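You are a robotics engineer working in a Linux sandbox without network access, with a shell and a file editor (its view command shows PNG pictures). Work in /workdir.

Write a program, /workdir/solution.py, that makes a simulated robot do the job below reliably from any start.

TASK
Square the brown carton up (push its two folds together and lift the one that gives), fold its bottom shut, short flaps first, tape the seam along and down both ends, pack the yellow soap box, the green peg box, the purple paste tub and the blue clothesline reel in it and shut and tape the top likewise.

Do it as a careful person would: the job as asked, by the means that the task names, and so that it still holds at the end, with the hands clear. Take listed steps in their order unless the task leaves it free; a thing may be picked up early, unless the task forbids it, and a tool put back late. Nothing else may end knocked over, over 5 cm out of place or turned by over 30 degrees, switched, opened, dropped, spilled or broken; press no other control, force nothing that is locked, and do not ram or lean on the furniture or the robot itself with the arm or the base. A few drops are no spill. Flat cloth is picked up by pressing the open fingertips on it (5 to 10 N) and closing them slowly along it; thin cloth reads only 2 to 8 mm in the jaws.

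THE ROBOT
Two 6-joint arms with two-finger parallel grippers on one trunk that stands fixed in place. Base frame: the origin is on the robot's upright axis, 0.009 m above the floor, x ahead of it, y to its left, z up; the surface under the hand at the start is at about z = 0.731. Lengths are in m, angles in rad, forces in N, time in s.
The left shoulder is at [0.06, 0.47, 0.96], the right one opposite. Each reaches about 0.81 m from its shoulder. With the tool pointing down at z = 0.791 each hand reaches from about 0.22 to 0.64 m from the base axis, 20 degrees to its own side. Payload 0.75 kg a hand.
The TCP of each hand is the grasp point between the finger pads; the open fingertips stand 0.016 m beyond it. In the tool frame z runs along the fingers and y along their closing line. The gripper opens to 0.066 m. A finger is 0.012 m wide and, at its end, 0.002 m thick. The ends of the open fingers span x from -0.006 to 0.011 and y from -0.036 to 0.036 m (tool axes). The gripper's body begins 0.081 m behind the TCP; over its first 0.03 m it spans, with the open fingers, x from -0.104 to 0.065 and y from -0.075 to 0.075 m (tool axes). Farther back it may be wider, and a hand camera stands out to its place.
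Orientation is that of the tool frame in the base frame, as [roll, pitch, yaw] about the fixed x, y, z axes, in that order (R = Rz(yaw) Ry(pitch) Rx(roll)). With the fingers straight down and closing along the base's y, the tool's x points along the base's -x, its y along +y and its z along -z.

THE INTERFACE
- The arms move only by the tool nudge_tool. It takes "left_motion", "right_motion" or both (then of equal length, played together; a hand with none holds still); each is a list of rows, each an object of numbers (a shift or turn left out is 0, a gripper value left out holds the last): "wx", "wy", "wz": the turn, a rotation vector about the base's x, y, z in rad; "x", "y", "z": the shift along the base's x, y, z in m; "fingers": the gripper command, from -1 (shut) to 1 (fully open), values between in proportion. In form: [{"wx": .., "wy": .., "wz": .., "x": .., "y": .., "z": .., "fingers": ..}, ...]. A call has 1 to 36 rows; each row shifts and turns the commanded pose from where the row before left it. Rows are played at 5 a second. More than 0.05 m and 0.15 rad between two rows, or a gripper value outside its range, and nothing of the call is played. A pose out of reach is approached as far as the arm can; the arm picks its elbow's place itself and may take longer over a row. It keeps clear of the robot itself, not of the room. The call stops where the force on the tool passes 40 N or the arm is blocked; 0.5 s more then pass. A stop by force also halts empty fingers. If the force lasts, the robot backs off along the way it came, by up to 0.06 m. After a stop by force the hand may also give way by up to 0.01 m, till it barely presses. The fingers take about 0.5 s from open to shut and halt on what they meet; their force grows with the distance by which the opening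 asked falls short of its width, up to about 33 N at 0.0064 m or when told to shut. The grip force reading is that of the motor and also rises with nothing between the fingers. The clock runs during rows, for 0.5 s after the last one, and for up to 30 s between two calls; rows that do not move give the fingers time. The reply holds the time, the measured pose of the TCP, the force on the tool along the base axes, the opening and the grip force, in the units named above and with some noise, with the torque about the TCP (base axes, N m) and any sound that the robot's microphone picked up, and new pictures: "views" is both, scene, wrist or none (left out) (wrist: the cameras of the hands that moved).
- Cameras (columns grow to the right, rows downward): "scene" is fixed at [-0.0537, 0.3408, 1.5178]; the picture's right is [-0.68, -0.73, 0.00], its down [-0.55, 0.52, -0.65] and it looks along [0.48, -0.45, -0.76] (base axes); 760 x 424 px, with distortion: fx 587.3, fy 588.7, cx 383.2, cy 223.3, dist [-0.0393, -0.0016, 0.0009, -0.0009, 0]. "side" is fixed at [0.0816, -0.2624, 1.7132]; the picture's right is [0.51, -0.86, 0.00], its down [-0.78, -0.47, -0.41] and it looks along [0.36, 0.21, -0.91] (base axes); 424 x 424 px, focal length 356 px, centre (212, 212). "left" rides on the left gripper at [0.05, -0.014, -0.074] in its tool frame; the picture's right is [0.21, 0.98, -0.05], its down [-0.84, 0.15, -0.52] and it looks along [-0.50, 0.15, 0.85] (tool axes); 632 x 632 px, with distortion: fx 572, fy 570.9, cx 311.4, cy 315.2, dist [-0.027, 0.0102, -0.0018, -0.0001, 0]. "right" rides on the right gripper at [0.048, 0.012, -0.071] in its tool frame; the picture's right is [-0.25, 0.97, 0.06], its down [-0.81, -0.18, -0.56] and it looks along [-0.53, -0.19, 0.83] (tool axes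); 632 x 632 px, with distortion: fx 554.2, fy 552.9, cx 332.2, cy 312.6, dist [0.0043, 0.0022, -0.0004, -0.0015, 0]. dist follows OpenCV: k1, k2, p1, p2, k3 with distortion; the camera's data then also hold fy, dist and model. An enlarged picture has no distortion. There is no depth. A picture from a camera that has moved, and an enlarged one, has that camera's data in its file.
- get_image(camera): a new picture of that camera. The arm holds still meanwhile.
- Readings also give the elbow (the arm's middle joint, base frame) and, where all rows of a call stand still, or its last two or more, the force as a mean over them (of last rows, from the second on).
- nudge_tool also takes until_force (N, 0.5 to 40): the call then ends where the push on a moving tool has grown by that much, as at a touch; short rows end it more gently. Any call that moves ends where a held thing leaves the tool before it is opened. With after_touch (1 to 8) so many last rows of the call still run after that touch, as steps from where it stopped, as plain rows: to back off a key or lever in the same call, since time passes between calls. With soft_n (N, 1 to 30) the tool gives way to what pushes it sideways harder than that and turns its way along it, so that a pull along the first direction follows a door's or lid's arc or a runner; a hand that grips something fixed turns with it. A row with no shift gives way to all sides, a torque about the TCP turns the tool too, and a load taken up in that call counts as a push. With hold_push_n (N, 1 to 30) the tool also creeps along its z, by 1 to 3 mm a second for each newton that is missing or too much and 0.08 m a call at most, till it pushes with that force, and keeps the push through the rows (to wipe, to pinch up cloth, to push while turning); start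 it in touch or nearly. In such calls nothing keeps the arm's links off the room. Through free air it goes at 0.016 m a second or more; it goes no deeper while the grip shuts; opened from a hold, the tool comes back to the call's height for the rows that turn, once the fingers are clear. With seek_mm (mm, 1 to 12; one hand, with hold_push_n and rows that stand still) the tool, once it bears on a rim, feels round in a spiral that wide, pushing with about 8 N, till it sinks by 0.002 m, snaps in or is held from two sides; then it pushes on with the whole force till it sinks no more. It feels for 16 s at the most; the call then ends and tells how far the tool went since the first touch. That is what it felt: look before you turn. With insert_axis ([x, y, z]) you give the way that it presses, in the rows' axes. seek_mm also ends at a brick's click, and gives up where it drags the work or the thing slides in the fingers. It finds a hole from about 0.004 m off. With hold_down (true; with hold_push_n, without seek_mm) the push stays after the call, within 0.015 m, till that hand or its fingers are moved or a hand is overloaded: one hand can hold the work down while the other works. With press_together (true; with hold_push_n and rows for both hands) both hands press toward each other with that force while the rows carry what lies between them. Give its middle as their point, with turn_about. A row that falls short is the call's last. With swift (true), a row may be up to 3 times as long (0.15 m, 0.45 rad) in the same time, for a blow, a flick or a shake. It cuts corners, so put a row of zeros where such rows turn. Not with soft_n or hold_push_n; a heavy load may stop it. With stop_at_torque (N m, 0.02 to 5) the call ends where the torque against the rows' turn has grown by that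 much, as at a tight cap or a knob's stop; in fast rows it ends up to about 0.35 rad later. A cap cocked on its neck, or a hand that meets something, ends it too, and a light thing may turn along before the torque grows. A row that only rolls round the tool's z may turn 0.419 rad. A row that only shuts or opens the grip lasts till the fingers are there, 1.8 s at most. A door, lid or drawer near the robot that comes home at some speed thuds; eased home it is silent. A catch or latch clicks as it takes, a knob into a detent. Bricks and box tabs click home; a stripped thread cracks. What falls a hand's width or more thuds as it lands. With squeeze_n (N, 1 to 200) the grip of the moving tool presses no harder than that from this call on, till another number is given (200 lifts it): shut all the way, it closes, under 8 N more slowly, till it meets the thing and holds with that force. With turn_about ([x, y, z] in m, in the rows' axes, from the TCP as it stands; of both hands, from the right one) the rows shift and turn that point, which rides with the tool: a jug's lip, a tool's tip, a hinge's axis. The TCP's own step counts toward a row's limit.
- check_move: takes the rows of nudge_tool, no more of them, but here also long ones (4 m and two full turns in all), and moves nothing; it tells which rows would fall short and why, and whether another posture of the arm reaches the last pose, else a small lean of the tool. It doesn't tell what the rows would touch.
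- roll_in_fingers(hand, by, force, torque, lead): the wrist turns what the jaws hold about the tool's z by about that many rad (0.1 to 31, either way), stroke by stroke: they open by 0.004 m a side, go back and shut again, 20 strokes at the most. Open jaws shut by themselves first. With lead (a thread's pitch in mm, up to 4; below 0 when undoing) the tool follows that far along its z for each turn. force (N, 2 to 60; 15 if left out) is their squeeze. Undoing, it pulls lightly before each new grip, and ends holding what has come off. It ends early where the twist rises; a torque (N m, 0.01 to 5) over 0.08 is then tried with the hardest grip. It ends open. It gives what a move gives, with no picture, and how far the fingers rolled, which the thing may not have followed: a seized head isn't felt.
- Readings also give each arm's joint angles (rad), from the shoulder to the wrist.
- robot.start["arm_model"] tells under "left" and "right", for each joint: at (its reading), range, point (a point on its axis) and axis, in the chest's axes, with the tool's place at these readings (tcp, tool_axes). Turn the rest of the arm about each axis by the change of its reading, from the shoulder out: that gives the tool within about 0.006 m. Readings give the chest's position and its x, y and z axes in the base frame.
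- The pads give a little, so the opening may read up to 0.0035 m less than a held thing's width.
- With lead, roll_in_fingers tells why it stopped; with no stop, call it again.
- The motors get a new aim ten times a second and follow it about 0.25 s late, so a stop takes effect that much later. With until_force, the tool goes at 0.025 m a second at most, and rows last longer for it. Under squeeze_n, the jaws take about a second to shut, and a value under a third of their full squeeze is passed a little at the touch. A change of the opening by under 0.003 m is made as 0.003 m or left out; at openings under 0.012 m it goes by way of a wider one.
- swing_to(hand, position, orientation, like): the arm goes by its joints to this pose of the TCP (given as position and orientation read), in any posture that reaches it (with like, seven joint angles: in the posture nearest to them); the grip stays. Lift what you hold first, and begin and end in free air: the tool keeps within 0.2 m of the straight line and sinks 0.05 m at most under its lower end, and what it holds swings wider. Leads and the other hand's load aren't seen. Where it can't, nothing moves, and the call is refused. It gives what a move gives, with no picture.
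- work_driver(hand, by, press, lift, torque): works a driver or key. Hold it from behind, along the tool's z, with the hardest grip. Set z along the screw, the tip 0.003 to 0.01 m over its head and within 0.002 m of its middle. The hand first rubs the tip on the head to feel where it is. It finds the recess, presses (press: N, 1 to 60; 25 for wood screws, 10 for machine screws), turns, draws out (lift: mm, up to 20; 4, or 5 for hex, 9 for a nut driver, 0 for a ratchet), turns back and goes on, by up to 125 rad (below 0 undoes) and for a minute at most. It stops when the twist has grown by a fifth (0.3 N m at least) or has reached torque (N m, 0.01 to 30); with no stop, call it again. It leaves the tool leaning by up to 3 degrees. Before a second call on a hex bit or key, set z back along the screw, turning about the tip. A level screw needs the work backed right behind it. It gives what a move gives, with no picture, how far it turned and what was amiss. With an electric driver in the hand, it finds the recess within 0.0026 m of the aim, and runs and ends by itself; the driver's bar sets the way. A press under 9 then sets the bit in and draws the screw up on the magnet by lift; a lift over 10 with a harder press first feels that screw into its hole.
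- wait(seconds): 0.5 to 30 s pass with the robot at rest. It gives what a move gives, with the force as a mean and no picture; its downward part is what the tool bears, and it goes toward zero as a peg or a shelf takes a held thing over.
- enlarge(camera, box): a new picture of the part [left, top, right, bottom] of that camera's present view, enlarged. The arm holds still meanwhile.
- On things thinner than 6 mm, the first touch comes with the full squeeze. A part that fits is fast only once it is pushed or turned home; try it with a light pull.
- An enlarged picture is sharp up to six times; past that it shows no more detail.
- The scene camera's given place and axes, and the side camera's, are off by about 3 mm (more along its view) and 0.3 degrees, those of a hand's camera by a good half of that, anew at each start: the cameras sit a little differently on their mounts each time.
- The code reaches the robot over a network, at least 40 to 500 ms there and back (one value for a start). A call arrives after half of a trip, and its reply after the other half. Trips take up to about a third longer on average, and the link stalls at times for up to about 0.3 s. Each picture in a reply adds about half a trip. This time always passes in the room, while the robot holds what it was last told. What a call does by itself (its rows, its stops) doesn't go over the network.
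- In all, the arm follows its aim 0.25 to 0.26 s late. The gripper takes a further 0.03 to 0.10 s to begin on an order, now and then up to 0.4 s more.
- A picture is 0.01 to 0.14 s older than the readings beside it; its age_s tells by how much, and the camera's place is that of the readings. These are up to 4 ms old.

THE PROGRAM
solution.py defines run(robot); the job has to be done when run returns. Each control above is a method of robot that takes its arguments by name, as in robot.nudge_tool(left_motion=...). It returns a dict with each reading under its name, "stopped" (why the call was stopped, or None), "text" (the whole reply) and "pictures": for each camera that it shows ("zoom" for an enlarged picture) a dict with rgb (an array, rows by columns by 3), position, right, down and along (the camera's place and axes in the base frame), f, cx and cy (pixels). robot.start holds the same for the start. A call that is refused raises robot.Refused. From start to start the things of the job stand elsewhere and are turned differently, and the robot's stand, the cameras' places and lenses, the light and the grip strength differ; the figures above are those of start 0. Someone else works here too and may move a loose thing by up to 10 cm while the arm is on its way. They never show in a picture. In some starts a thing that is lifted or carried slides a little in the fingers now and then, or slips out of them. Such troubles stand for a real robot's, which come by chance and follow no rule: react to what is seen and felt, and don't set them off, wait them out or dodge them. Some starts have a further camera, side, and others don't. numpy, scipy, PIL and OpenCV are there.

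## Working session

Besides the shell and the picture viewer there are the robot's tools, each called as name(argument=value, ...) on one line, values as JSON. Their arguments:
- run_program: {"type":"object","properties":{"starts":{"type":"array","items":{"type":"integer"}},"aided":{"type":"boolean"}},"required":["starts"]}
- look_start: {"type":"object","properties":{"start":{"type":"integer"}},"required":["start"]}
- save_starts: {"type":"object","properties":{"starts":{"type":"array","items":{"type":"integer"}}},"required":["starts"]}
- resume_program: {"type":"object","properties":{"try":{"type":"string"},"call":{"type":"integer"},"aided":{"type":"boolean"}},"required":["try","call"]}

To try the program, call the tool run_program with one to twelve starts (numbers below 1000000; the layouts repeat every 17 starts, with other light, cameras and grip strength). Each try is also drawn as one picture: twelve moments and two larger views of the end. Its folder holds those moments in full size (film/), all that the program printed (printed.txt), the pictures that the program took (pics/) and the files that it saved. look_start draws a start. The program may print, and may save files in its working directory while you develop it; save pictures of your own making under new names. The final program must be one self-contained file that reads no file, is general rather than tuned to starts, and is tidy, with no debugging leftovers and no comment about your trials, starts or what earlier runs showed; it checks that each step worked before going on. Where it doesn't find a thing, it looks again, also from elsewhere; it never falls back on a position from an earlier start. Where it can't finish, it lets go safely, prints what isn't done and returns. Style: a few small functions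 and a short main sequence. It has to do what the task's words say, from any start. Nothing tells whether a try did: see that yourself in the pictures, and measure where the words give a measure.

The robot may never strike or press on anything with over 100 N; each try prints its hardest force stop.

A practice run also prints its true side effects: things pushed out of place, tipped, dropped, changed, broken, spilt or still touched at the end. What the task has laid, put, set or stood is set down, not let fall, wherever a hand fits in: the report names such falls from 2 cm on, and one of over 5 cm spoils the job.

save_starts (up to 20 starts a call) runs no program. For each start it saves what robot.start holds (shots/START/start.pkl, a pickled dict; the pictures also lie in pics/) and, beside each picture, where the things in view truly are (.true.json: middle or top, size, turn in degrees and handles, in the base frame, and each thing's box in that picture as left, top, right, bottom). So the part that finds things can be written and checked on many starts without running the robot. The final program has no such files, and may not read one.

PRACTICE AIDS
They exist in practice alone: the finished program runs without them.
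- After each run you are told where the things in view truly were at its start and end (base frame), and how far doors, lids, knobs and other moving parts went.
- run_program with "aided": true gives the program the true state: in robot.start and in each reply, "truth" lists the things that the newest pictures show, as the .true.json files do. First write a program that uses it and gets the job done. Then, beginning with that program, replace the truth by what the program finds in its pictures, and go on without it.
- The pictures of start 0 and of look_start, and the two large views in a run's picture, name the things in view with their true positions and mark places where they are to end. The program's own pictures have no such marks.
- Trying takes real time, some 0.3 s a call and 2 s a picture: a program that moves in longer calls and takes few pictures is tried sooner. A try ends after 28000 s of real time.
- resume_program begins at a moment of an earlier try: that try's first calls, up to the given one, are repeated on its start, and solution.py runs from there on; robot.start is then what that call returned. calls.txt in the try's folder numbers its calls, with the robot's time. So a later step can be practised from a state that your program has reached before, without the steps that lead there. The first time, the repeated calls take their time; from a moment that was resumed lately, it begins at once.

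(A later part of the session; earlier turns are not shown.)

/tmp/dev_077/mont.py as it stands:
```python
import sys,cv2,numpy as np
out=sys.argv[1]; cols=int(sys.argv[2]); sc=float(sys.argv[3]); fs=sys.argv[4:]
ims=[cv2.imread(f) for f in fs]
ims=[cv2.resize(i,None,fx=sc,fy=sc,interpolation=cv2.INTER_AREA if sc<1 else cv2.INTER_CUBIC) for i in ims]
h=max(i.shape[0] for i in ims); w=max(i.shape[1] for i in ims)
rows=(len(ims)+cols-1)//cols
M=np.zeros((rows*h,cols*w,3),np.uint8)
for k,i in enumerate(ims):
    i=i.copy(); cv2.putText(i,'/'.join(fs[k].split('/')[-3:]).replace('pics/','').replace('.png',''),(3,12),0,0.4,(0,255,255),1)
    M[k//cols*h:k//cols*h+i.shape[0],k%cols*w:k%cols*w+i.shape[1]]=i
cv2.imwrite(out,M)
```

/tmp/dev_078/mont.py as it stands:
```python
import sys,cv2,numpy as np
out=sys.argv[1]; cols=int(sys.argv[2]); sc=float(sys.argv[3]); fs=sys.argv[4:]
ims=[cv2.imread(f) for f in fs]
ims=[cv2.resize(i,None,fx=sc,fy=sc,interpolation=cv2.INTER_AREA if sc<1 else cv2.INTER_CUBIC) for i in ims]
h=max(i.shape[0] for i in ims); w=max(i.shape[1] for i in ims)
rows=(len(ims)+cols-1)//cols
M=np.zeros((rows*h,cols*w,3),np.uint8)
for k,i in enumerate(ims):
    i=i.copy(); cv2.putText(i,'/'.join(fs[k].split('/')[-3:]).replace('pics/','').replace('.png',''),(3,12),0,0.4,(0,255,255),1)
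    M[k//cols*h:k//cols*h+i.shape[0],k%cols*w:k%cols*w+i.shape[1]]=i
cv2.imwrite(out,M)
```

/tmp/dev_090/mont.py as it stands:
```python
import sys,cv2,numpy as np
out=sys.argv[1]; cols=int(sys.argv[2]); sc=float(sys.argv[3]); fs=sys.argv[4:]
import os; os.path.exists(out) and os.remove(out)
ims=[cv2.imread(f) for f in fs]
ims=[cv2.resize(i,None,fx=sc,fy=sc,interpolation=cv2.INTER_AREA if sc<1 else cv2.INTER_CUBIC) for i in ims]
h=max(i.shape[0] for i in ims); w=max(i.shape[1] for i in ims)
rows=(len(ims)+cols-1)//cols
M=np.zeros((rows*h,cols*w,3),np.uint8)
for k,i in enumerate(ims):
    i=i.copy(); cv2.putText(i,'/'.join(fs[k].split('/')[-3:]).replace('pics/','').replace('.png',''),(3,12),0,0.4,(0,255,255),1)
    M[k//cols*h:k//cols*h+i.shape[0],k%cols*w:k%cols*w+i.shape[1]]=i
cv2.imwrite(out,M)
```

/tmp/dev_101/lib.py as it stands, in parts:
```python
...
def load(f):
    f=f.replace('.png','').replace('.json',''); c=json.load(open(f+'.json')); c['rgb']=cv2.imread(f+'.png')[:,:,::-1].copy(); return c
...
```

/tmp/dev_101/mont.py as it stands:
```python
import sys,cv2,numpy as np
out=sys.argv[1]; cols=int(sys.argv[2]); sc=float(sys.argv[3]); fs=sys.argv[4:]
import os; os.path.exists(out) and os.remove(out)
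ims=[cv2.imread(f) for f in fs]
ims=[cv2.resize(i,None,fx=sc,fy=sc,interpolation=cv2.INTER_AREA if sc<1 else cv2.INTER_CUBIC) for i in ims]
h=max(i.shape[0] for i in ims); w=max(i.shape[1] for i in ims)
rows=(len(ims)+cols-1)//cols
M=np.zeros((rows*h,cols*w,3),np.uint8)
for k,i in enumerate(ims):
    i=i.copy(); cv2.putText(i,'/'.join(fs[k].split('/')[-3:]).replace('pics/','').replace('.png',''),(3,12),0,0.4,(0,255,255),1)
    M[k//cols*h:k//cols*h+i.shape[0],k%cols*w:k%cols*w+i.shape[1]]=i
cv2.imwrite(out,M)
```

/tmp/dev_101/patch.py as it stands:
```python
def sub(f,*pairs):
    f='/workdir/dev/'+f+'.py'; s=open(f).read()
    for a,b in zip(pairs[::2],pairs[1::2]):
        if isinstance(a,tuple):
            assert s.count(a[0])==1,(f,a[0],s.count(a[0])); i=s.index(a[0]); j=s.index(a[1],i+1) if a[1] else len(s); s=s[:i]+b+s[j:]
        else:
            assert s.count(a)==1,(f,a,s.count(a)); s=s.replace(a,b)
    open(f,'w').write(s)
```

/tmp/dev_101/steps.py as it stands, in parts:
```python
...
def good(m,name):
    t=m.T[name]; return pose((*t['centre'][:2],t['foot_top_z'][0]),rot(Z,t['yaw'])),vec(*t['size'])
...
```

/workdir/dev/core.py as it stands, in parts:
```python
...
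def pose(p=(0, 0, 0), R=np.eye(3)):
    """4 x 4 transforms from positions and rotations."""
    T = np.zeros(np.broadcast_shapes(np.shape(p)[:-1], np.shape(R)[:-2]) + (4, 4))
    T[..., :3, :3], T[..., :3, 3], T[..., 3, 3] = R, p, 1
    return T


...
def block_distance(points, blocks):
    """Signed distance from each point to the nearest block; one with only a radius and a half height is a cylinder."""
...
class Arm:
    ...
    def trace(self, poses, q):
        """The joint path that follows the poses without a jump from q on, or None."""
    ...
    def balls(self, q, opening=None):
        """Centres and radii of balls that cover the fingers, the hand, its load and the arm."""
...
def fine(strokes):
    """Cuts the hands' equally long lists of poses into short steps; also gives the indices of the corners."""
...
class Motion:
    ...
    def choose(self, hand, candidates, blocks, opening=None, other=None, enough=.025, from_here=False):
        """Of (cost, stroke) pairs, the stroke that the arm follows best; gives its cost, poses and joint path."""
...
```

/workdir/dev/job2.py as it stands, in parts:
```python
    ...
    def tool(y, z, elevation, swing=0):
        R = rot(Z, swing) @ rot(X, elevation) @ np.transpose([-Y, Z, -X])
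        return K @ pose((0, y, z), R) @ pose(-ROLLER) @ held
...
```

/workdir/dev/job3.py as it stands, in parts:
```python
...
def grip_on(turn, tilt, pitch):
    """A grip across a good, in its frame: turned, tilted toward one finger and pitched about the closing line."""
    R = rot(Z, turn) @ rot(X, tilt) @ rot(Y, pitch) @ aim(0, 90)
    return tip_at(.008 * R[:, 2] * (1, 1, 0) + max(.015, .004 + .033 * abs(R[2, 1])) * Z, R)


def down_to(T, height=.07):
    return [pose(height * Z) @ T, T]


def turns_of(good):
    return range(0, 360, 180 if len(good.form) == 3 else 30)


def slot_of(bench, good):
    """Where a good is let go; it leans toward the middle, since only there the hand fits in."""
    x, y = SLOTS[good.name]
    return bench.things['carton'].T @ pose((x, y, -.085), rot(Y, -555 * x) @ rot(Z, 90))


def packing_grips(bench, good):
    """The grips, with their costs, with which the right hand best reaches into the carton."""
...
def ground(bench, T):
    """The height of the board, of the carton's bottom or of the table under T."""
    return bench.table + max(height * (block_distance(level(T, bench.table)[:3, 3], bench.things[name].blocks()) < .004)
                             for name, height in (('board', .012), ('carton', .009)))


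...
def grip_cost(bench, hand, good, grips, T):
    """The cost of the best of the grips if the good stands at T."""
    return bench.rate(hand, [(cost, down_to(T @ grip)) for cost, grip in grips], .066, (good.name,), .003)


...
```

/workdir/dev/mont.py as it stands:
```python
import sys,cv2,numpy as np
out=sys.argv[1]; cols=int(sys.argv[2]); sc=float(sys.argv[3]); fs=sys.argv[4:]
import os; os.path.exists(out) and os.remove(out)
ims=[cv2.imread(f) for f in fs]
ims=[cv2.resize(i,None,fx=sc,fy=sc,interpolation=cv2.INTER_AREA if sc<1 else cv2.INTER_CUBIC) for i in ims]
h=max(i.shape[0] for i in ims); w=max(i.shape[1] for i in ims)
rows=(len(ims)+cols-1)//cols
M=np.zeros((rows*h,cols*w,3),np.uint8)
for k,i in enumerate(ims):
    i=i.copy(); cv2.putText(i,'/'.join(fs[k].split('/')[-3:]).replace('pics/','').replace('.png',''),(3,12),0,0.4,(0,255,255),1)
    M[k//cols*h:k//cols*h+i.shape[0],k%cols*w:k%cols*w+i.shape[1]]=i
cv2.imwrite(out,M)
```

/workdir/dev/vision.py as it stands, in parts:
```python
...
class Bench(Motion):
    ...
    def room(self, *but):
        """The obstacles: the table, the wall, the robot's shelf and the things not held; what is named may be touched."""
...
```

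```bash
cd /workdir && dev/l 115_start35 437 960 | cut -c1-150; python3 dev/mont.py pics/a.png 1 1 runs/115_start35/look584.jpg runs/115_start35/look738.jpg runs/115_start35/look814.jpg
```

```text
437 carton q0.86 (348 -250)8 err (-4 3 1) r(0 0 0) 2/1 0/0 3/1 2/0 1/0
== 437 done: turning the carton upright
hard soap 0.8
place soap b [360.   0.] 30 2.6 [0.  1.7 0.9]
445 soap b q0.90 (463 222)63 err (-4 4 -2) 0 (0 1 2)
454 held(1 2 28)a0 w46 soap b q0.64 (463 222)63 err (-3 3 -1) 0 (0 1 2)
459 held(2 2 29)a0 w46 soap b q0.66 (358 -3)27 err (-2 -1 2) -3 (0 1 2)
475 soap b q0.87 (356 4)32 err (-4 4 1) -1 (1 -2 -1)
484 held(-4 0 29)a14 w46 soap b q0.79 (357 5)32 err (-2 3 0) 0 (1 -2 -1)
487 carton q0.91 (349 -249)8 err (-2 3 -1) r(0 0 0) 1/1 1/0 2/1 1/0 0/nan
494 held(-6 -1 28)a14 w46 soap b q0.63 (290 -189)98 err (-4 6 3) -1 (1 -2 -1)
512 soap b q0.68 (298 -194)100 err (-1 1 2) 1 (1 -2 0)
soap(-44 65 -80)t0
== 512 done: packing the soap box
hard peg  0.1
place peg bo [360.   0.] 150 4.5 [0.  4.4 0.1]
516 peg bo q0.93 (536 202)79 err (-3 0 -2) 0 (1 0 2)
524 held(-3 1 29)a1 w48 peg bo q0.89 (538 204)78 err (-3 3 0) -1 (1 0 2)
529 held(-1 3 30)a1 w48 peg bo q0.87 (357 -1)150 err (-1 5 -1) 0 (1 0 2)
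543 peg bo q0.78 (359 -2)150 err (-1 3 0) 0 (0 0 0)
552 held(0 0 27)a-1 w48 peg bo q0.75 (358 -2)149 err (-1 2 0) 0 (0 0 0)
555 carton q0.92 (351 -250)8 err (-2 3 0) r(0 0 0) 2/1 1/0 2/1 1/0 0/nan
562 held(-4 0 24)a1 w48 peg bo q0.83 (387 -186)-81 err (-2 3 2) 0 (0 0 0)
584 peg bo q0.50 (383 -182)-82 err (8 -35 2) 9 (0 0 0)
!! 584 the peg box is not as expected ['pack:167', 'put_in:155', 'look:87', 'look:520']
591 found 0.60 peg bo q0.60 (373 -143)-85 err (-2 4 8) 6 (1 0 0)
== 591 done: packing the peg box
hard past 1.0
place paste  [360.   0.] 150 2.7 [0.  1.5 1.1]
595 paste  q0.96 (638 153)159 err (-2 3 1) 18 (1 0 0)
603 held(5 1 28)a-32 w46 paste  q0.78 (639 154)160 err (-3 3 -1) 19 (1 0 0)
608 held(3 0 27)a-34 w46 paste  q0.79 (351 -2)150 err (-4 3 2) 19 (1 0 0)
622 paste  q0.94 (361 -3)150 err (-2 1 0) 18 (1 0 0)
631 held(3 1 29)a2 w46 paste  q0.74 (366 -2)150 err (0 2 0) 18 (1 0 0)
634 carton q0.89 (327 -215)3 err (-2 2 1) r(0 0 0) 1/1 1/0 4/45 1/0 0/nan
639 held(1 0 27)a2 w46 paste  q0.71 (369 -234)-177 err (-2 2 2) 17 (1 0 0)
655 paste  q0.79 (374 -226)-177 err (-2 2 3) 12 (0 -1 -1)
soap(-46 76 -80)t0 peg (50 67 -78)t0 past(47 -14 -78)t5
== 655 done: packing the paste tub
hard clot 1.0
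place clothe [360.   0.] 60 2.3 [0.  1.1 1.1]
659 clothe q0.95 (653 243)99 err (-4 4 -1) -43 (1 0 0)
667 held(-1 3 31)a-2 w52 clothe q0.86 (653 245)99 err (-3 4 -1) -44 (1 0 0)
672 held(0 2 31)a-2 w52 clothe q0.80 (356 -3)60 err (-4 3 1) -44 (1 0 0)
686 clothe q0.93 (361 -2)60 err (-2 2 1) -44 (1 0 0)
!! 690 the clothesline reel is not between the fingers ['pack:167', 'put_in:150', 'pick:78']
700 found 0.96 clothe q0.77 (368 56)-165 err (-3 3 1) 0 (1 0 0)
705 clothe q0.92 (368 56)-165 err (-3 3 1) 0 (1 -1 -1)
714 held(2 5 25)a0 w53 clothe q0.79 (370 59)-165 err (-2 3 1) 0 (1 -1 -1)
717 carton q0.89 (327 -214)3 err (-2 2 1) r(0 0 0) 1/1 1/0 5/45 1/0 1/0
722 held(1 4 25)a-1 w53 clothe q0.82 (281 -234)-177 err (-2 2 0) 0 (1 -1 -1)
738 clothe q0.88 (281 -230)-177 err (-3 4 3) 1 (0 -2 -2)
soap(-46 78 -80)t0 peg (50 68 -78)t0 clot(-46 -13 -80)t4 past(48 -15 -78)t5
== 738 done: packing the clothesline reel
742 carton q0.90 (326 -214)4 err (-3 3 1) r(0 0 0) 1/1 0/0 5/44 1/0 1/0
[757] stopped in row 2 (right hand): the force on the tool passed its limit at 41 N (the readings are from after the stop)
758 short (333 -158 795) y8 t(0 0) 1 0 75 0 2 lag (0 0 0) (0 0 0)
766 carton q0.51 (335 -206)7 err (1 -49 -1) r(0 0 0) 1/1 -1/0 95/75 3/0 55/-1
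[775] stopped in row 1 (right hand): the force on the tool passed its limit at 41 N (the readings are from after the stop)
784 deep (330 -128 795) y7 t(0 0) 1 0 66 0 27 lag (0 0 1) (1 1 1)
793 carton q0.61 (326 -142)5 err (-2 -15 -1) r(0 0 0) 2/1 -1/0 95/66 2/0 95/17
[805] stopped in row 3 (right hand): the force on the tool passed its limit at 40 N (the readings are from after the stop)
814 carton q0.33 (326 -142)5 err (-33 -30 -1) r(0 0 -7) 2/1 0/1 90/-36 80/2 95/17
!! 814 the carton is not as expected ['fold_shut:106', 'see_carton:18', 'look:87', 'look:520']
826 carton q0.50 (356 -110)12 err (-2 2 -1) r(0 0 0) 1/1 1/1 90/-5 80/1 95/17
846 short (357 -113 795) y12 t(0 0) 1 1 97 1 100 lag (2 2 -1) (5 -4 1)
854 carton q0.94 (355 -109)12 err (-2 3 1) r(0 0 0) 1/1 2/1 95/97 3/1 55/60
[870] stopped in row 1 (right hand): the held thing left the tool
872 deep (355 -111 795) y12 t(0 0) 1 1 97 1 154 lag (4 2 0) (0 0 0)
882 carton q0.95 (353 -109)11 err (-2 2 0) r(0 0 0) 1/1 2/1 95/97 1/1 95/94
905 carton q0.97 (354 -108)12 err (-3 2 1) r(0 0 0) 2/1 1/1 90/89 79/80 95/94
932 carton q0.95 (353 -108)14 err (-3 2 0) r(0 0 0) 2/1 45/46 90/88 67/69 95/94
seam lag [-1.  2. -3.]
950 carton q0.96 (353 -109)13 err (-3 2 2) r(0 0 0) 1/1 89/90 90/90 89/90 95/94
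== 950 done: folding the top shut
956 gun q0.85 (569 -625)70 err (-3 6 0)(-2 7 0)
```

View /workdir/pics/a.png

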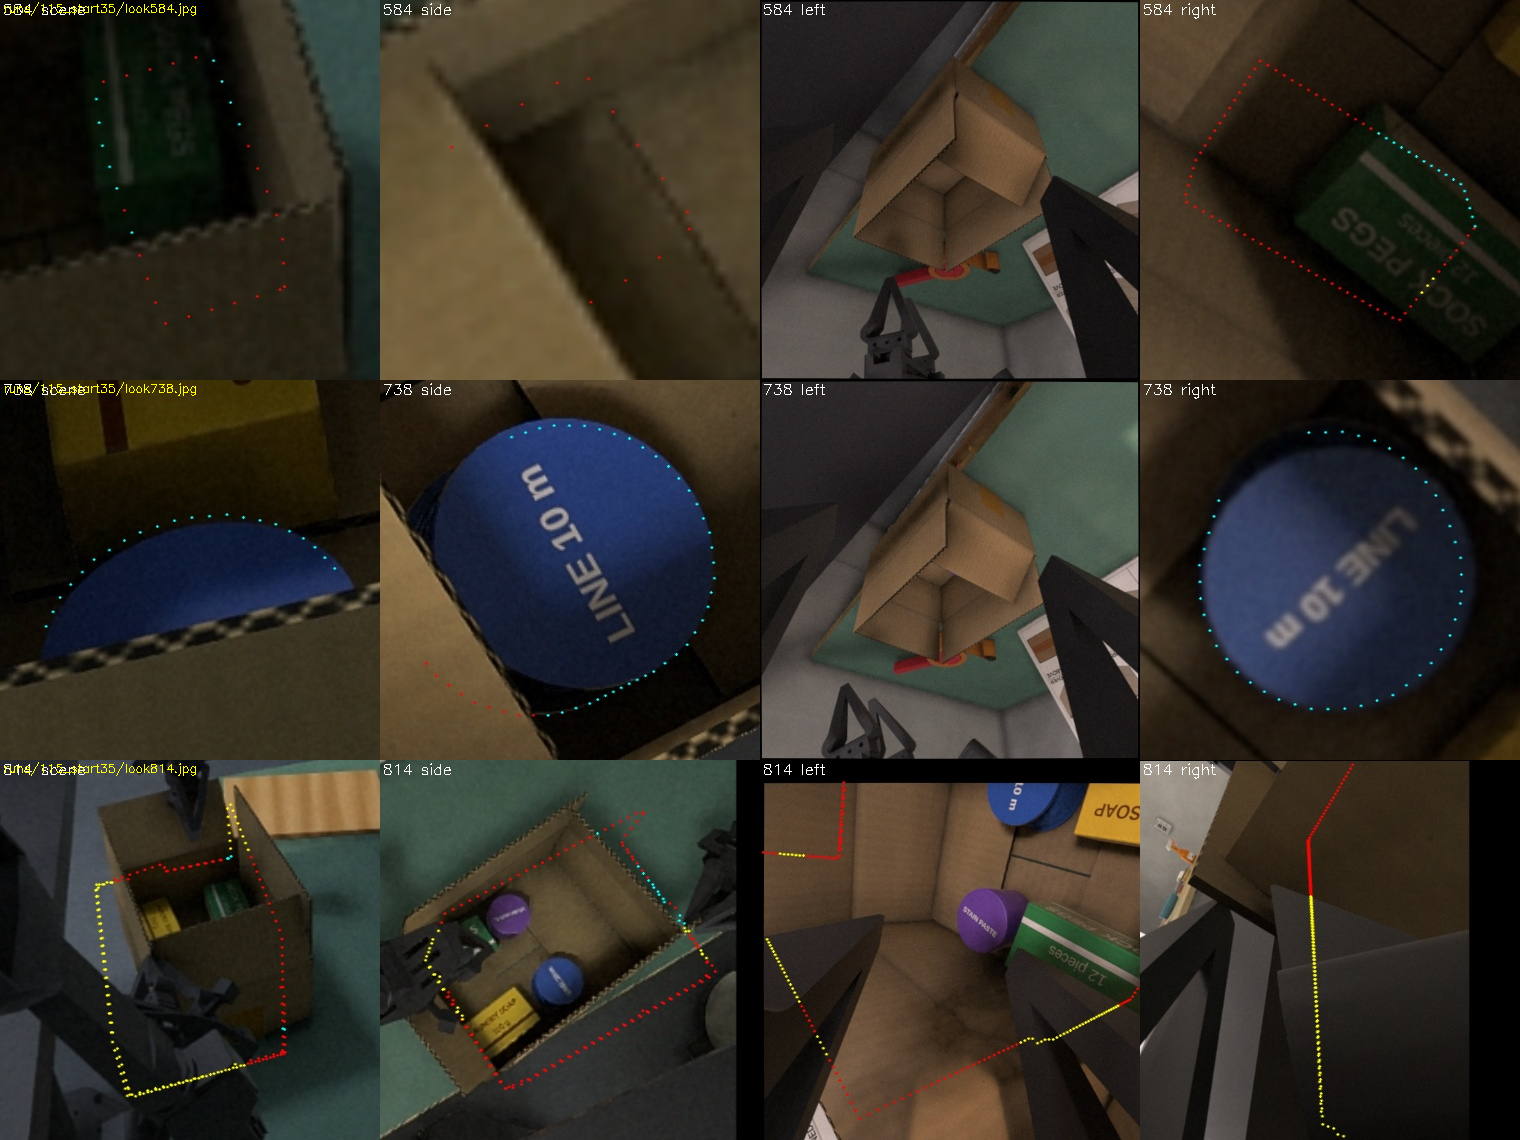

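```bash
cd /workdir/dev && cat > t45.py <<'E'
from log import *
from job3 import *
import re
for d in sorted(glob.glob(f'../runs/115_start*')):
    L=open(d+'/log.txt').read()
    out=[]
    for name in GOODS:
        n=re.findall(r'(\d+) held\S+ \S+ \S+a(\S+) w\d+ '+name[:3],L)
        if not n: continue
        b=pickle.load(open(f'/tmp/dump/{os.path.basename(d)}_{n[-1][0]}.pkl','rb'))[0]; good=b.things[name]; a=b.arms['right']
        blocks=list(b.things['carton'].blocks(False)); T=b.tool('right'); low=pose(-.21*Z)@T
        path=a.trace(fine(dict(right=[T,low]))[0]['right'],a.q); a.load=np.zeros((0,4)); c,r=a.balls(path,.06); g=(block_distance(c,blocks)-r)
        out.append(f'{name[:3]} a{n[-1][1]} gap{g.min()*1e3:.0f} ball{g.min(0).argmin()}')
    print(d[-2:],*out,sep=' | ')
b=pickle.load(open(f'/tmp/dump/115_start35_543.pkl','rb'))[0]; good=b.things['peg box']
print([(round(c,1),round(np.degrees(np.arcsin(g[0,2])))) for c,g in packing_grips(b,good)])
print([round(grip_cost(b,'right',good,[g],good.T),1) for g in packing_grips(b,good)])
print(GOODS)
E
python3 t45.py; grep -h "soap(.*clot" ../runs/115*/log.txt | awk '!s[$0]++'
```

```text
35 | soa a14 gap1 ball29 | peg a1 gap-13 ball28 | clo a-1 gap4 ball29 | pas a2 gap5 ball23
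36
37 | soa a15 gap1 ball29 | peg a-1 gap-13 ball28 | clo a-0 gap1 ball24 | pas a20 gap7 ball20
38 | soa a-15 gap1 ball19 | peg a-22 gap4 ball22 | clo a1 gap-2 ball24 | pas a2 gap0 ball15
39 | soa a14 gap-1 ball19 | peg a0 gap-9 ball28 | clo a1 gap-2 ball16 | pas a4 gap6 ball19
40 | soa a-14 gap-2 ball29 | peg a24 gap6 ball22 | clo a1 gap3 ball24 | pas a-2 gap5 ball23
41 | soa a15 gap1 ball29 | peg a-23 gap6 ball22 | clo a-0 gap2 ball29 | pas a0 gap-1 ball24
42 | soa a-14 gap5 ball19 | peg a-1 gap-8 ball28 | clo a1 gap3 ball16 | pas a-1 gap5 ball19
43 | soa a12 gap-1 ball29 | peg a-21 gap5 ball16 | clo a1 gap0 ball24 | pas a24 gap4 ball12
44 | soa a21 gap-5 ball29 | peg a-0 gap-12 ball28 | clo a2 gap4 ball16 | pas a-2 gap2 ball23
[(np.float64(4.3), 0), (np.float64(4.3), 0), (np.float64(5.3), -22), (np.float64(5.3), 22), (np.float64(5.6), 0), (np.float64(5.6), 0), (np.float64(6.1), -15), (np.float64(6.1), 15)]
[np.float64(4.3), np.float64(4.5), np.float64(5.3), np.float64(5.4), np.float64(5.6), np.float64(5.8), np.float64(6.1), np.float64(6.2)]
{'soap box': (functools.partial(<function box_shape at 0x7fd0b2feb380>, 'yellow'), (0.09, 0.05, 0.034)), 'peg box': (functools.partial(<function box_shape at 0x7fd0b2feb380>, 'green'), (0.1, 0.052, 0.038)), 'clothesline reel': (functools.partial(<function round_shape at 0x7fd0b2feb420>, 'blue'), (0.054, 0.037)), 'paste tub': (functools.partial(<function round_shape at 0x7fd0b2feb420>, 'purple'), (0.05, 0.038))}
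   soap(-46 78 -80)t0 peg (50 68 -78)t0 clot(-46 -13 -80)t4 past(48 -15 -78)t5
   soap(-49 68 -78)t0 peg (39 58 -76)t0 clot(-52 -15 -80)t4 past(42 -22 -78)t7
   soap(-47 67 -78)t0 peg (39 61 -76)t0 clot(-54 -13 -79)t4 past(41 -16 -79)t6
   soap(-49 66 -79)t0 peg (42 62 -77)t0 clot(-53 -10 -79)t4 past(47 -13 -79)t5
   soap(-45 66 -79)t0 peg (41 59 -77)t0 clot(-40 -15 -78)t4 past(44 -18 -79)t6
   soap(-48 67 -78)t0 peg (41 63 -76)t0 clot(-44 -12 -79)t4 past(51 -18 -77)t6
   soap(-44 66 -79)t0 peg (38 59 -77)t0 clot(-53 -13 -80)t4 past(43 -17 -78)t5
   soap(-49 65 -79)t0 peg (44 60 -78)t0 clot(-44 -15 -78)t4 past(37 -17 -79)t5
   soap(-48 66 -79)t0 peg (38 58 -77)t0 clot(-55 -12 -81)t4 past(48 -19 -80)t6
```

```bash
cd /workdir/dev && cat > p.py <<'E'
from patch import sub
sub('job3',('def packing_grips(bench, good):','def ground(bench, T):'),'''def packing_grips(bench, good):
    """The grips, with their costs, with which the right hand best reaches into the carton; it takes a box toward one end."""
    def grip(turn, pitch):
        return pose(rot(Z, turn) @ X * max(good.form[0] / 2 - .03, 0)) @ grip_on(turn, 0, pitch)

    blocks = bench.room('carton', *GOODS) + list(bench.things['carton'].blocks(False))
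    rated = [(abs(pitch) / 30 + bench.choose('right', [(0, down_to(slot_of(bench, good) @ grip(turn, pitch), .21))],
                                             blocks, good.form[-2] + .012, None, .008)[0], turn, pitch)
             for turn, pitch in product((0, 180), (0, -8, 8, -15, 15, -22, 22))]
    return [(cost, grip(turn, pitch)) for (cost, _, pitch), turn in product(sorted(rated)[:4], turns_of(good))]


''')
E
python3 p.py; cat > t45.py <<'E'
from log import *
from job3 import *
import re
for d in sorted(glob.glob(f'../runs/115_start*')):
    L=open(d+'/log.txt').read()
    out=[]
    for name in GOODS:
        n=re.findall(r'(\d+) look '+name[:3],L)
        if not n: continue
        b=pickle.load(open(f'/tmp/dump/{os.path.basename(d)}_{n[0]}.pkl','rb'))[0]; good=b.things[name]; a=b.arms['right']
        G=packing_grips(b,good)[::len(turns_of(good))]; o=[]
        for c,g in G[:3]:
            blocks=list(b.things['carton'].blocks(False))
            path=b.choose('right',[(0,down_to(slot_of(b,good)@pose(R=rot(Z,t))@g,.21)) for t in turns_of(good)],b.room('carton',*GOODS)+blocks,good.form[-2],None,.008)[2]
            cc,r=a.balls(path,good.form[-2]+.012); o.append(f'{c:.1f}/{np.degrees(np.arcsin(g[0,2])):.0f}/{(block_distance(cc,blocks)-r).min()*1e3:.0f}')
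        out.append(name[:3]+' '+' '.join(o))
    print(d[-2:],*out,sep=' | ')
E
python3 t45.py
```

```text
35 | soa 1.3/-8/4 1.6/-15/4 2.1/-22/2 | peg 1.4/0/2 3.3/8/-7 3.6/-8/1 | clo 1.1/0/4 1.4/8/2 1.6/15/3 | pas 1.5/0/3 1.8/22/4 1.8/15/2
36
37 | soa 1.4/-8/3 1.7/-15/3 1.9/0/-0 | peg 1.2/0/3 2.2/8/-1 3.9/-8/2 | clo 0.8/0/5 1.2/8/4 1.4/15/4 | pas 1.6/22/4 1.8/0/4 1.9/15/2
38 | soa 1.8/-8/2 1.9/-15/2 2.4/0/-3 | peg 1.1/0/3 1.4/-8/3 2.2/-15/4 | clo 1.1/0/4 1.4/8/3 1.6/15/3 | pas 1.1/0/4 1.6/22/4 1.9/15/1
39 | soa 2.0/-8/0 2.1/-15/1 2.3/0/-2 | peg 1.0/0/4 2.4/8/-2 2.7/-8/3 | clo 2.0/0/-0 2.3/8/-2 2.4/15/-1 | pas 0.9/0/5 1.5/22/5 1.5/15/4
40 | soa 2.1/-8/0 2.2/-15/1 2.7/-22/-1 | peg 1.4/0/2 2.3/-8/3 3.9/8/-9 | clo 1.2/8/4 1.2/0/5 1.4/15/4 | pas 0.9/0/5 1.5/22/5 1.6/15/3
41 | soa 1.7/-8/2 1.9/-15/2 2.5/-22/1 | peg 1.0/0/3 2.4/-8/3 2.9/8/-5 | clo 1.3/0/3 1.6/8/2 1.8/15/2 | pas 0.9/0/5 1.5/15/4 1.5/22/5
42 | soa 2.0/0/-1 2.1/-8/0 2.1/-15/1 | peg 1.0/0/4 2.3/8/-1 3.3/-8/3 | clo 1.5/0/2 1.8/8/0 2.0/15/1 | pas 1.2/0/5 1.5/22/5 1.5/15/4
43 | soa 2.0/-8/1 2.1/-15/1 2.6/-22/-1 | peg 1.2/0/3 3.5/-8/2 3.5/8/-7 | clo 1.3/0/3 1.6/8/2 1.8/15/2 | pas 1.4/0/4 1.6/22/4 1.6/15/3
44 | soa 1.8/-8/1 1.9/-15/1 2.2/0/-3 | peg 1.1/0/3 2.7/8/-3 2.9/-8/3 | clo 1.5/0/2 1.8/8/0 1.9/15/1 | pas 1.0/0/5 1.5/22/5 1.6/15/3
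```

```bash
cd /workdir
grep -h "look carton" runs/115*/log.txt runs/098*/log.txt | sed 's/.*look carton q//' | awk '{print substr($1,1,3)}' | sort | uniq -c | tr '\n' ' '; echo; grep "look carton q0.[0-6]" runs/115*/log.txt runs/098*/log.txt | sed 's/runs.//; s/.log.txt:.* \([0-9]* look\)/ \1/' | cut -c1-150; sed -n '/^class View/,/^def carton_shape/p' dev/vision.py; grep -n "^SURE" dev/vision.py
```

```text
      2 0.2       1 0.3       2 0.5       1 0.6       7 0.7      81 0.8     646 0.9 
115_start35 766 look carton q0.51 (335 -206)7 err (1 -49 -1) r(-0 -0 -0) 1/1 -1/0 95/75 3/-0 55/-1
115_start35 793 look carton q0.61 (326 -142)5 err (-2 -15 -1) r(0 -0 -0) 2/1 -1/0 95/66 2/-0 95/17
115_start35 814 look carton q0.33 (326 -142)5 err (-33 -30 -1) r(-0 0 -7) 2/1 0/1 90/-36 80/2 95/17
115_start35 826 look carton q0.50 (356 -110)12 err (-2 2 -1) r(-0 0 0) 1/1 1/1 90/-5 80/1 95/17
098_start31 606 look carton q0.21 (434 -226)50 err (-5 1 -1) r(0 -0 -0) 2/-2 0/90 0/90 0/90 0/90
098_start31 616 look carton q0.21 (434 -226)50 err (-5 1 -1) r(0 -0 -0) 2/-2 0/90 0/90 0/90 0/90
class View:
    """A picture, freed of distortion and colour cast, as the logarithms of red and of blue over green."""

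    def __init__(self, camera, picture):
        self.camera = camera
        self.T = pose(picture['position'], np.transpose([picture[axis] for axis in ('right', 'down', 'along')]))
        self.focal, self.centre = vec(picture['f'], picture.get('fy', picture['f'])), vec(picture['cx'], picture['cy']) - .5
        lens = np.vstack([np.c_[np.diag(self.focal), self.centre], Z])
        self.rgb = cv2.undistort(np.asarray(picture['rgb']), lens, vec(*picture.get('dist', [0] * 5)))
        light = np.log(cv2.GaussianBlur(self.rgb.astype(np.float32), (0, 0), 1) + 4)
        self.chroma = light[..., ::2] - light[..., 1:2]
        for _ in range(4):
            some = self.chroma[::6, ::6]
            nearest = colour_distances(some).argmin(0)
            casts = [np.median(some[nearest == i], 0) - CHROMAS[i] for i in range(3) if np.mean(nearest == i) > .02]
            self.chroma -= np.mean(casts or [0], 0).astype(np.float32)
        self.hidden, self.blocks = np.zeros(light.shape[:2], bool), {}

    def project(self, points, T=None):
        T = self.T if T is None else T
        local = (points - T[:3, 3]) @ T[:3, :3]
        return local[..., :2] / np.maximum(local[..., 2:], .005) * self.focal + self.centre

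    def hide(self, arms):
        """Marks where the arms' balls and the robot's shelf lie in the picture."""
        rows, columns = np.mgrid[4:self.hidden.shape[0]:8, 4:self.hidden.shape[1]:8]
        rays = np.dstack([(np.dstack([columns, rows]) - self.centre) / self.focal, np.ones(rows.shape)]) @ self.T[:3, :3].T
        x, _, z = self.T[:3, 3] - SHELF_EDGE - .008
        covered = [rays @ (-z, 0, x) > 0] + [covers(balls, self.T[:3, 3], rays) for balls in arms]
        self.hidden = cv2.resize(np.uint8(np.any(covered[int(x > 0):], 0)), self.hidden.shape[::-1]) > 0

    def hulls(self, solids):
        """The area that the convex solids cover, and the corners that bound each, counted through all solids."""
        mask, hulls, first = np.zeros(self.hidden.shape, np.uint8), [], 0
        for solid in solids:
            depth = (solid - self.T[:3, 3]) @ self.T[:3, 2] - .015
            cuts = [(a * db - b * da) / (db - da) for (a, da), (b, db) in
                    product(zip(solid[depth > 0], depth[depth > 0]), zip(solid[depth <= 0], depth[depth <= 0]))]
            if depth.max() > 0:
                uv = self.project(np.vstack([solid[depth > 0], *cuts])).astype(np.float32)
                hull = cv2.convexHull(uv, returnPoints=False)[:, 0]
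                cv2.fillConvexPoly(mask, np.int32(uv[hull] * 8), 1, shift=3)
                hulls += [] if cuts else [first + hull]
            first += len(solid)
        return mask, hulls

    def evidence(self, colours, rivals=()):
        """For each pixel: 1 if it has one of the colours, -1 if not, 0 on the robot and on rivals of like colour."""
        distances = colour_distances(self.chroma)
        wanted = np.isin(list(COLOURS), colours.split())
        evidence = np.clip((distances[~wanted].min(0) - distances[wanted].min(0)) / .1, -1, 1)
        evidence[self.hidden & (distances.argmin(0) == 0) & (self.rgb[..., 0] < BRIGHT)] = 0
        evidence[(cv2.dilate(self.hulls(rivals)[0], np.ones((7, 7))) > 0) & (evidence > 0)] = 0
        return evidence


class Outline:
    """Points along the outline of convex solids in a view, with their outward normals."""

    def __init__(self, view, solids, screens=()):
        mask, hulls = view.hulls(solids)
        corners = view.project(np.concatenate(solids))
        ends = np.concatenate([np.c_[hull, np.roll(hull, -1)] for hull in hulls] + [np.zeros((0, 2), int)])
        along = corners[ends[:, 1]] - corners[ends[:, 0]]
        spans = norm(np.subtract(*np.concatenate(solids)[ends.T]), axis=1)
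        counts = np.r_[0, np.cumsum(np.minimum(norm(along, axis=1) / 5, spans / .003))]
        at = np.interp(np.arange(.2, counts[-1]), counts, np.arange(len(counts)))
        self.ends, self.share = ends[at.astype(int)], at[:, None] % 1
        normals = unit(along[at.astype(int)] @ [[0, -1], [1, 0]])
        uv = view.project(self.points(solids))
        keep = sample(1. - mask, uv + 3 * normals) * sample(1. - mask, uv + 7 * normals) > .9
        keep &= ~screened(view.T[:3, 3], self.points(solids), screens)
        self.ends, self.share, self.uv, self.normals = self.ends[keep], self.share[keep], uv[keep], normals[keep]
        self.scale = view.focal[0] / ((self.points(solids) - view.T[:3, 3]) @ view.T[:3, 2])
        self.slack = np.hypot(.001 * self.scale, .003 * view.focal[0])

    def points(self, solids):
        corners = np.concatenate(solids)
        return corners[self.ends[:, 0]] * (1 - self.share) + corners[self.ends[:, 1]] * self.share

    def match(self, evidence, reach):
        """Finds, up to `reach` metres across the outline, where the evidence drops."""
        pixels = np.clip(reach * self.scale, 2 * self.slack + 1, 90)[:, None]
        steps = np.arange(-int(pixels.max(initial=0)) - 5, int(pixels.max(initial=0)) + 6)
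        across = sample(evidence, self.uv[:, None] + steps[:, None] * self.normals[:, None])
        smooth = ndimage.uniform_filter1d(across, 3)
        drop = np.minimum(smooth[:, 2:-8], -smooth[:, 8:-2]) - .2 * np.abs(across[:, 5:-5])
        drop = np.where(np.abs(steps[5:-5]) <= pixels, drop - .3 * np.abs(steps[5:-5]) / pixels, -1)
        best = np.arange(len(drop)), drop.argmax(1) + 5
        self.found = drop.max(1) > .25
        self.shift = steps[best[1]] + 2.5 * ndimage.uniform_filter1d(across, 5)[best]
        middle = len(steps) // 2
        self.wrong = ~self.found & ((smooth[:, middle - 4] < -.5) | (smooth[:, middle + 4] > .5))

    def misses(self, uv):
        return (((uv - self.uv) * self.normals).sum(1) - self.shift)[self.found]


class Thing:
    """A thing's pose, the numbers of its form, and its shape: for each set of colours, convex solids."""

    def __init__(self, name, shape, T, form=(), rivals=()):
        self.name, self.shape, self.T, self.form, self.rivals = name, shape, T, vec(*form), rivals
        self.hand = self.grip = self.home = self.backdrop = None
        self.astray = False

    def layers(self, change=None):
        T, form = (self.T, self.form) if change is None else self.changed(change)
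        return {colours: [place(T, solid) for solid in solids] for colours, solids in self.shape(*form).items()}

    def changed(self, change):
        """The pose and form after a change, whose axes are those of the hand that holds the thing, else the base's."""
        frame = self.T @ self.grip if self.hand else pose(self.T[:3, 3])
        return frame @ twist(change) @ inv(frame) @ self.T, self.form + change[6:6 + len(self.form)]

    def solids(self):
        return sum(self.layers().values(), [])

    def corners(self):
        return np.concatenate(self.solids())

    def blocks(self, whole=True):
        """One block round the whole thing, or one round each of its solids."""
        solids = list(self.shape(*self.form).values())[-1]
        for solid in [np.vstack(solids)] if whole else solids:
            T, half = block(self.T, solid.min(0), solid.max(0))
            yield T, half[1:] if len(solid) == 2 * FACETS else half

    def outline(self, view, solids, others=True):
        """The outline of solids of this thing, as far as neither its own parts nor other things hide it."""
        screens = [screen for name, blocks in view.blocks.items() if others and name != self.name for screen in blocks]
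        return Outline(view, solids, screens + [(self.T @ T, half) for T, half in SCREENS.get(self.name, ())])

    def clues(self, views):
        rivals = [solid for rival in self.rivals for solid in rival.solids()]
        clues = [(view, colours, view.evidence(colours, rivals)) for view in views for colours in self.layers()]
        for view, colours, evidence in clues[1::2] if self.backdrop else ():  # in a glare the tape looks brown
            glare = view.evidence(colours + ' brown', [solid for thing in self.backdrop for solid in thing.solids()])
            evidence[(glare > 0) & (view.rgb[..., 0] > BRIGHT)] = 1
        for view, _, evidence in clues if self.name in GOODS else ():
            lettering = int(.005 * view.focal[0] / norm(self.T[:3, 3] - view.T[:3, 3])) * 2 + 1
            evidence[:] = cv2.morphologyEx(evidence, cv2.MORPH_CLOSE, np.ones((lettering, lettering)))
        return clues

    def search(self, views, radius, turns, margin):
        """Shifts and turns the thing on the table to where its outline best parts its colours from the others."""
        steps = np.arange(-radius, radius + 1e-6, margin)
        shifts = np.array([(x, y, 0) for x in steps for y in steps])
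        clues, options = self.clues(views), []
        for turn in np.radians(turns):
            layers, score = self.layers(np.r_[0, 0, 0, 0, 0, turn, 0 * self.form]), -.1 * norm(shifts, axis=1)
            for view, colours, evidence in clues:
                line = self.outline(view, layers[colours], False)
                few = slice(None, None, len(line.uv) // 50 + 1)
                points = shifts[:, None] + line.points(layers[colours])[few]
                out = margin * line.normals[few] @ view.T[:3, :2].T
                inner, outer = (sample(evidence, view.project(points + s * out)) for s in (-1, 1))
                score = score + (2 * inner - outer).sum(1) / max(len(out), 25)
            options.append((score.max(), *shifts[score.argmax()], 0, 0, turn))
        self.T = self.changed(np.r_[max(options)[1:], 0 * self.form])[0]

    def fit(self, views, spread, reach=.02, cameras=None):
        """Fits the outline to the views; gives the share of it that is confirmed.

        `spread` tells how uncertain the shift, the turn and each number of the form are. Any further entries belong to
        the function `cameras`, which puts the views where such numbers say.
        """
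        own = 6 + len(self.form)
        spread = np.r_[spread, np.full(max(0, own - len(spread)), .004 * (self.name in GOODS))]
        scales, clues = np.diag(spread)[spread > 0], self.clues(views)
        x = np.zeros(len(scales))

        def arrange(x):
            if cameras:
                cameras((x @ scales)[own:])
            return self.layers(x @ scales)

        def residuals(x):
            layers = arrange(x)
            return np.concatenate([line.misses(view.project(line.points(layers[colours])))
                                   for line, (view, colours, _) in zip(lines, clues)])

        for span in np.r_[np.geomspace(reach, .004, 6), .003, .003]:
            layers = arrange(x)
            lines = [self.outline(view, layers[colours]) for view, colours, _ in clues]
            for line, clue in zip(lines, clues):
                line.slack[:] = 1 if cameras and not self.hand else line.slack
                line.match(clue[2], span)
            misses, step = residuals(x), 0 * x
            slopes = np.transpose([(residuals(x + d) - misses) / 1e-4 for d in 1e-4 * np.eye(len(x))])
            slack, scale = np.hstack([(line.slack[line.found], line.scale[line.found]) for line in lines])
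            for tolerance in np.outer((3, 2, 1, 1, 1), np.maximum(span * scale / 4, slack)):
                weighted = slopes.T / (4 * slack * (1 + ((misses + slopes @ step) / tolerance) ** 2)) ** 2
                step = -np.linalg.solve(weighted @ slopes + np.eye(len(x)), weighted @ misses + x)
            x = x + step
        arrange(x)
        self.T, self.form = self.changed(x @ scales)
        for line, clue in zip(lines, clues):
            line.match(clue[2], .003 if cameras else .006)
        found, wrong = (sum(getattr(line, kind).sum() for line in lines) for kind in ('found', 'wrong'))
        return found / (found + wrong + 5)


# ---------------------------------------------------------------- the things' shapes

def cuboid(low, high):
    return np.array(list(product(*zip(low, high))), float)


def cylinder(x, y, radius, low, high):
    angles = np.arange(FACETS) * 2 * np.pi / FACETS
    return np.array([(x + radius * np.cos(a), y + radius * np.sin(a), z) for a in angles for z in (low, high)])


def carton_shape(shear, *flaps):
312:SURE = .5
```

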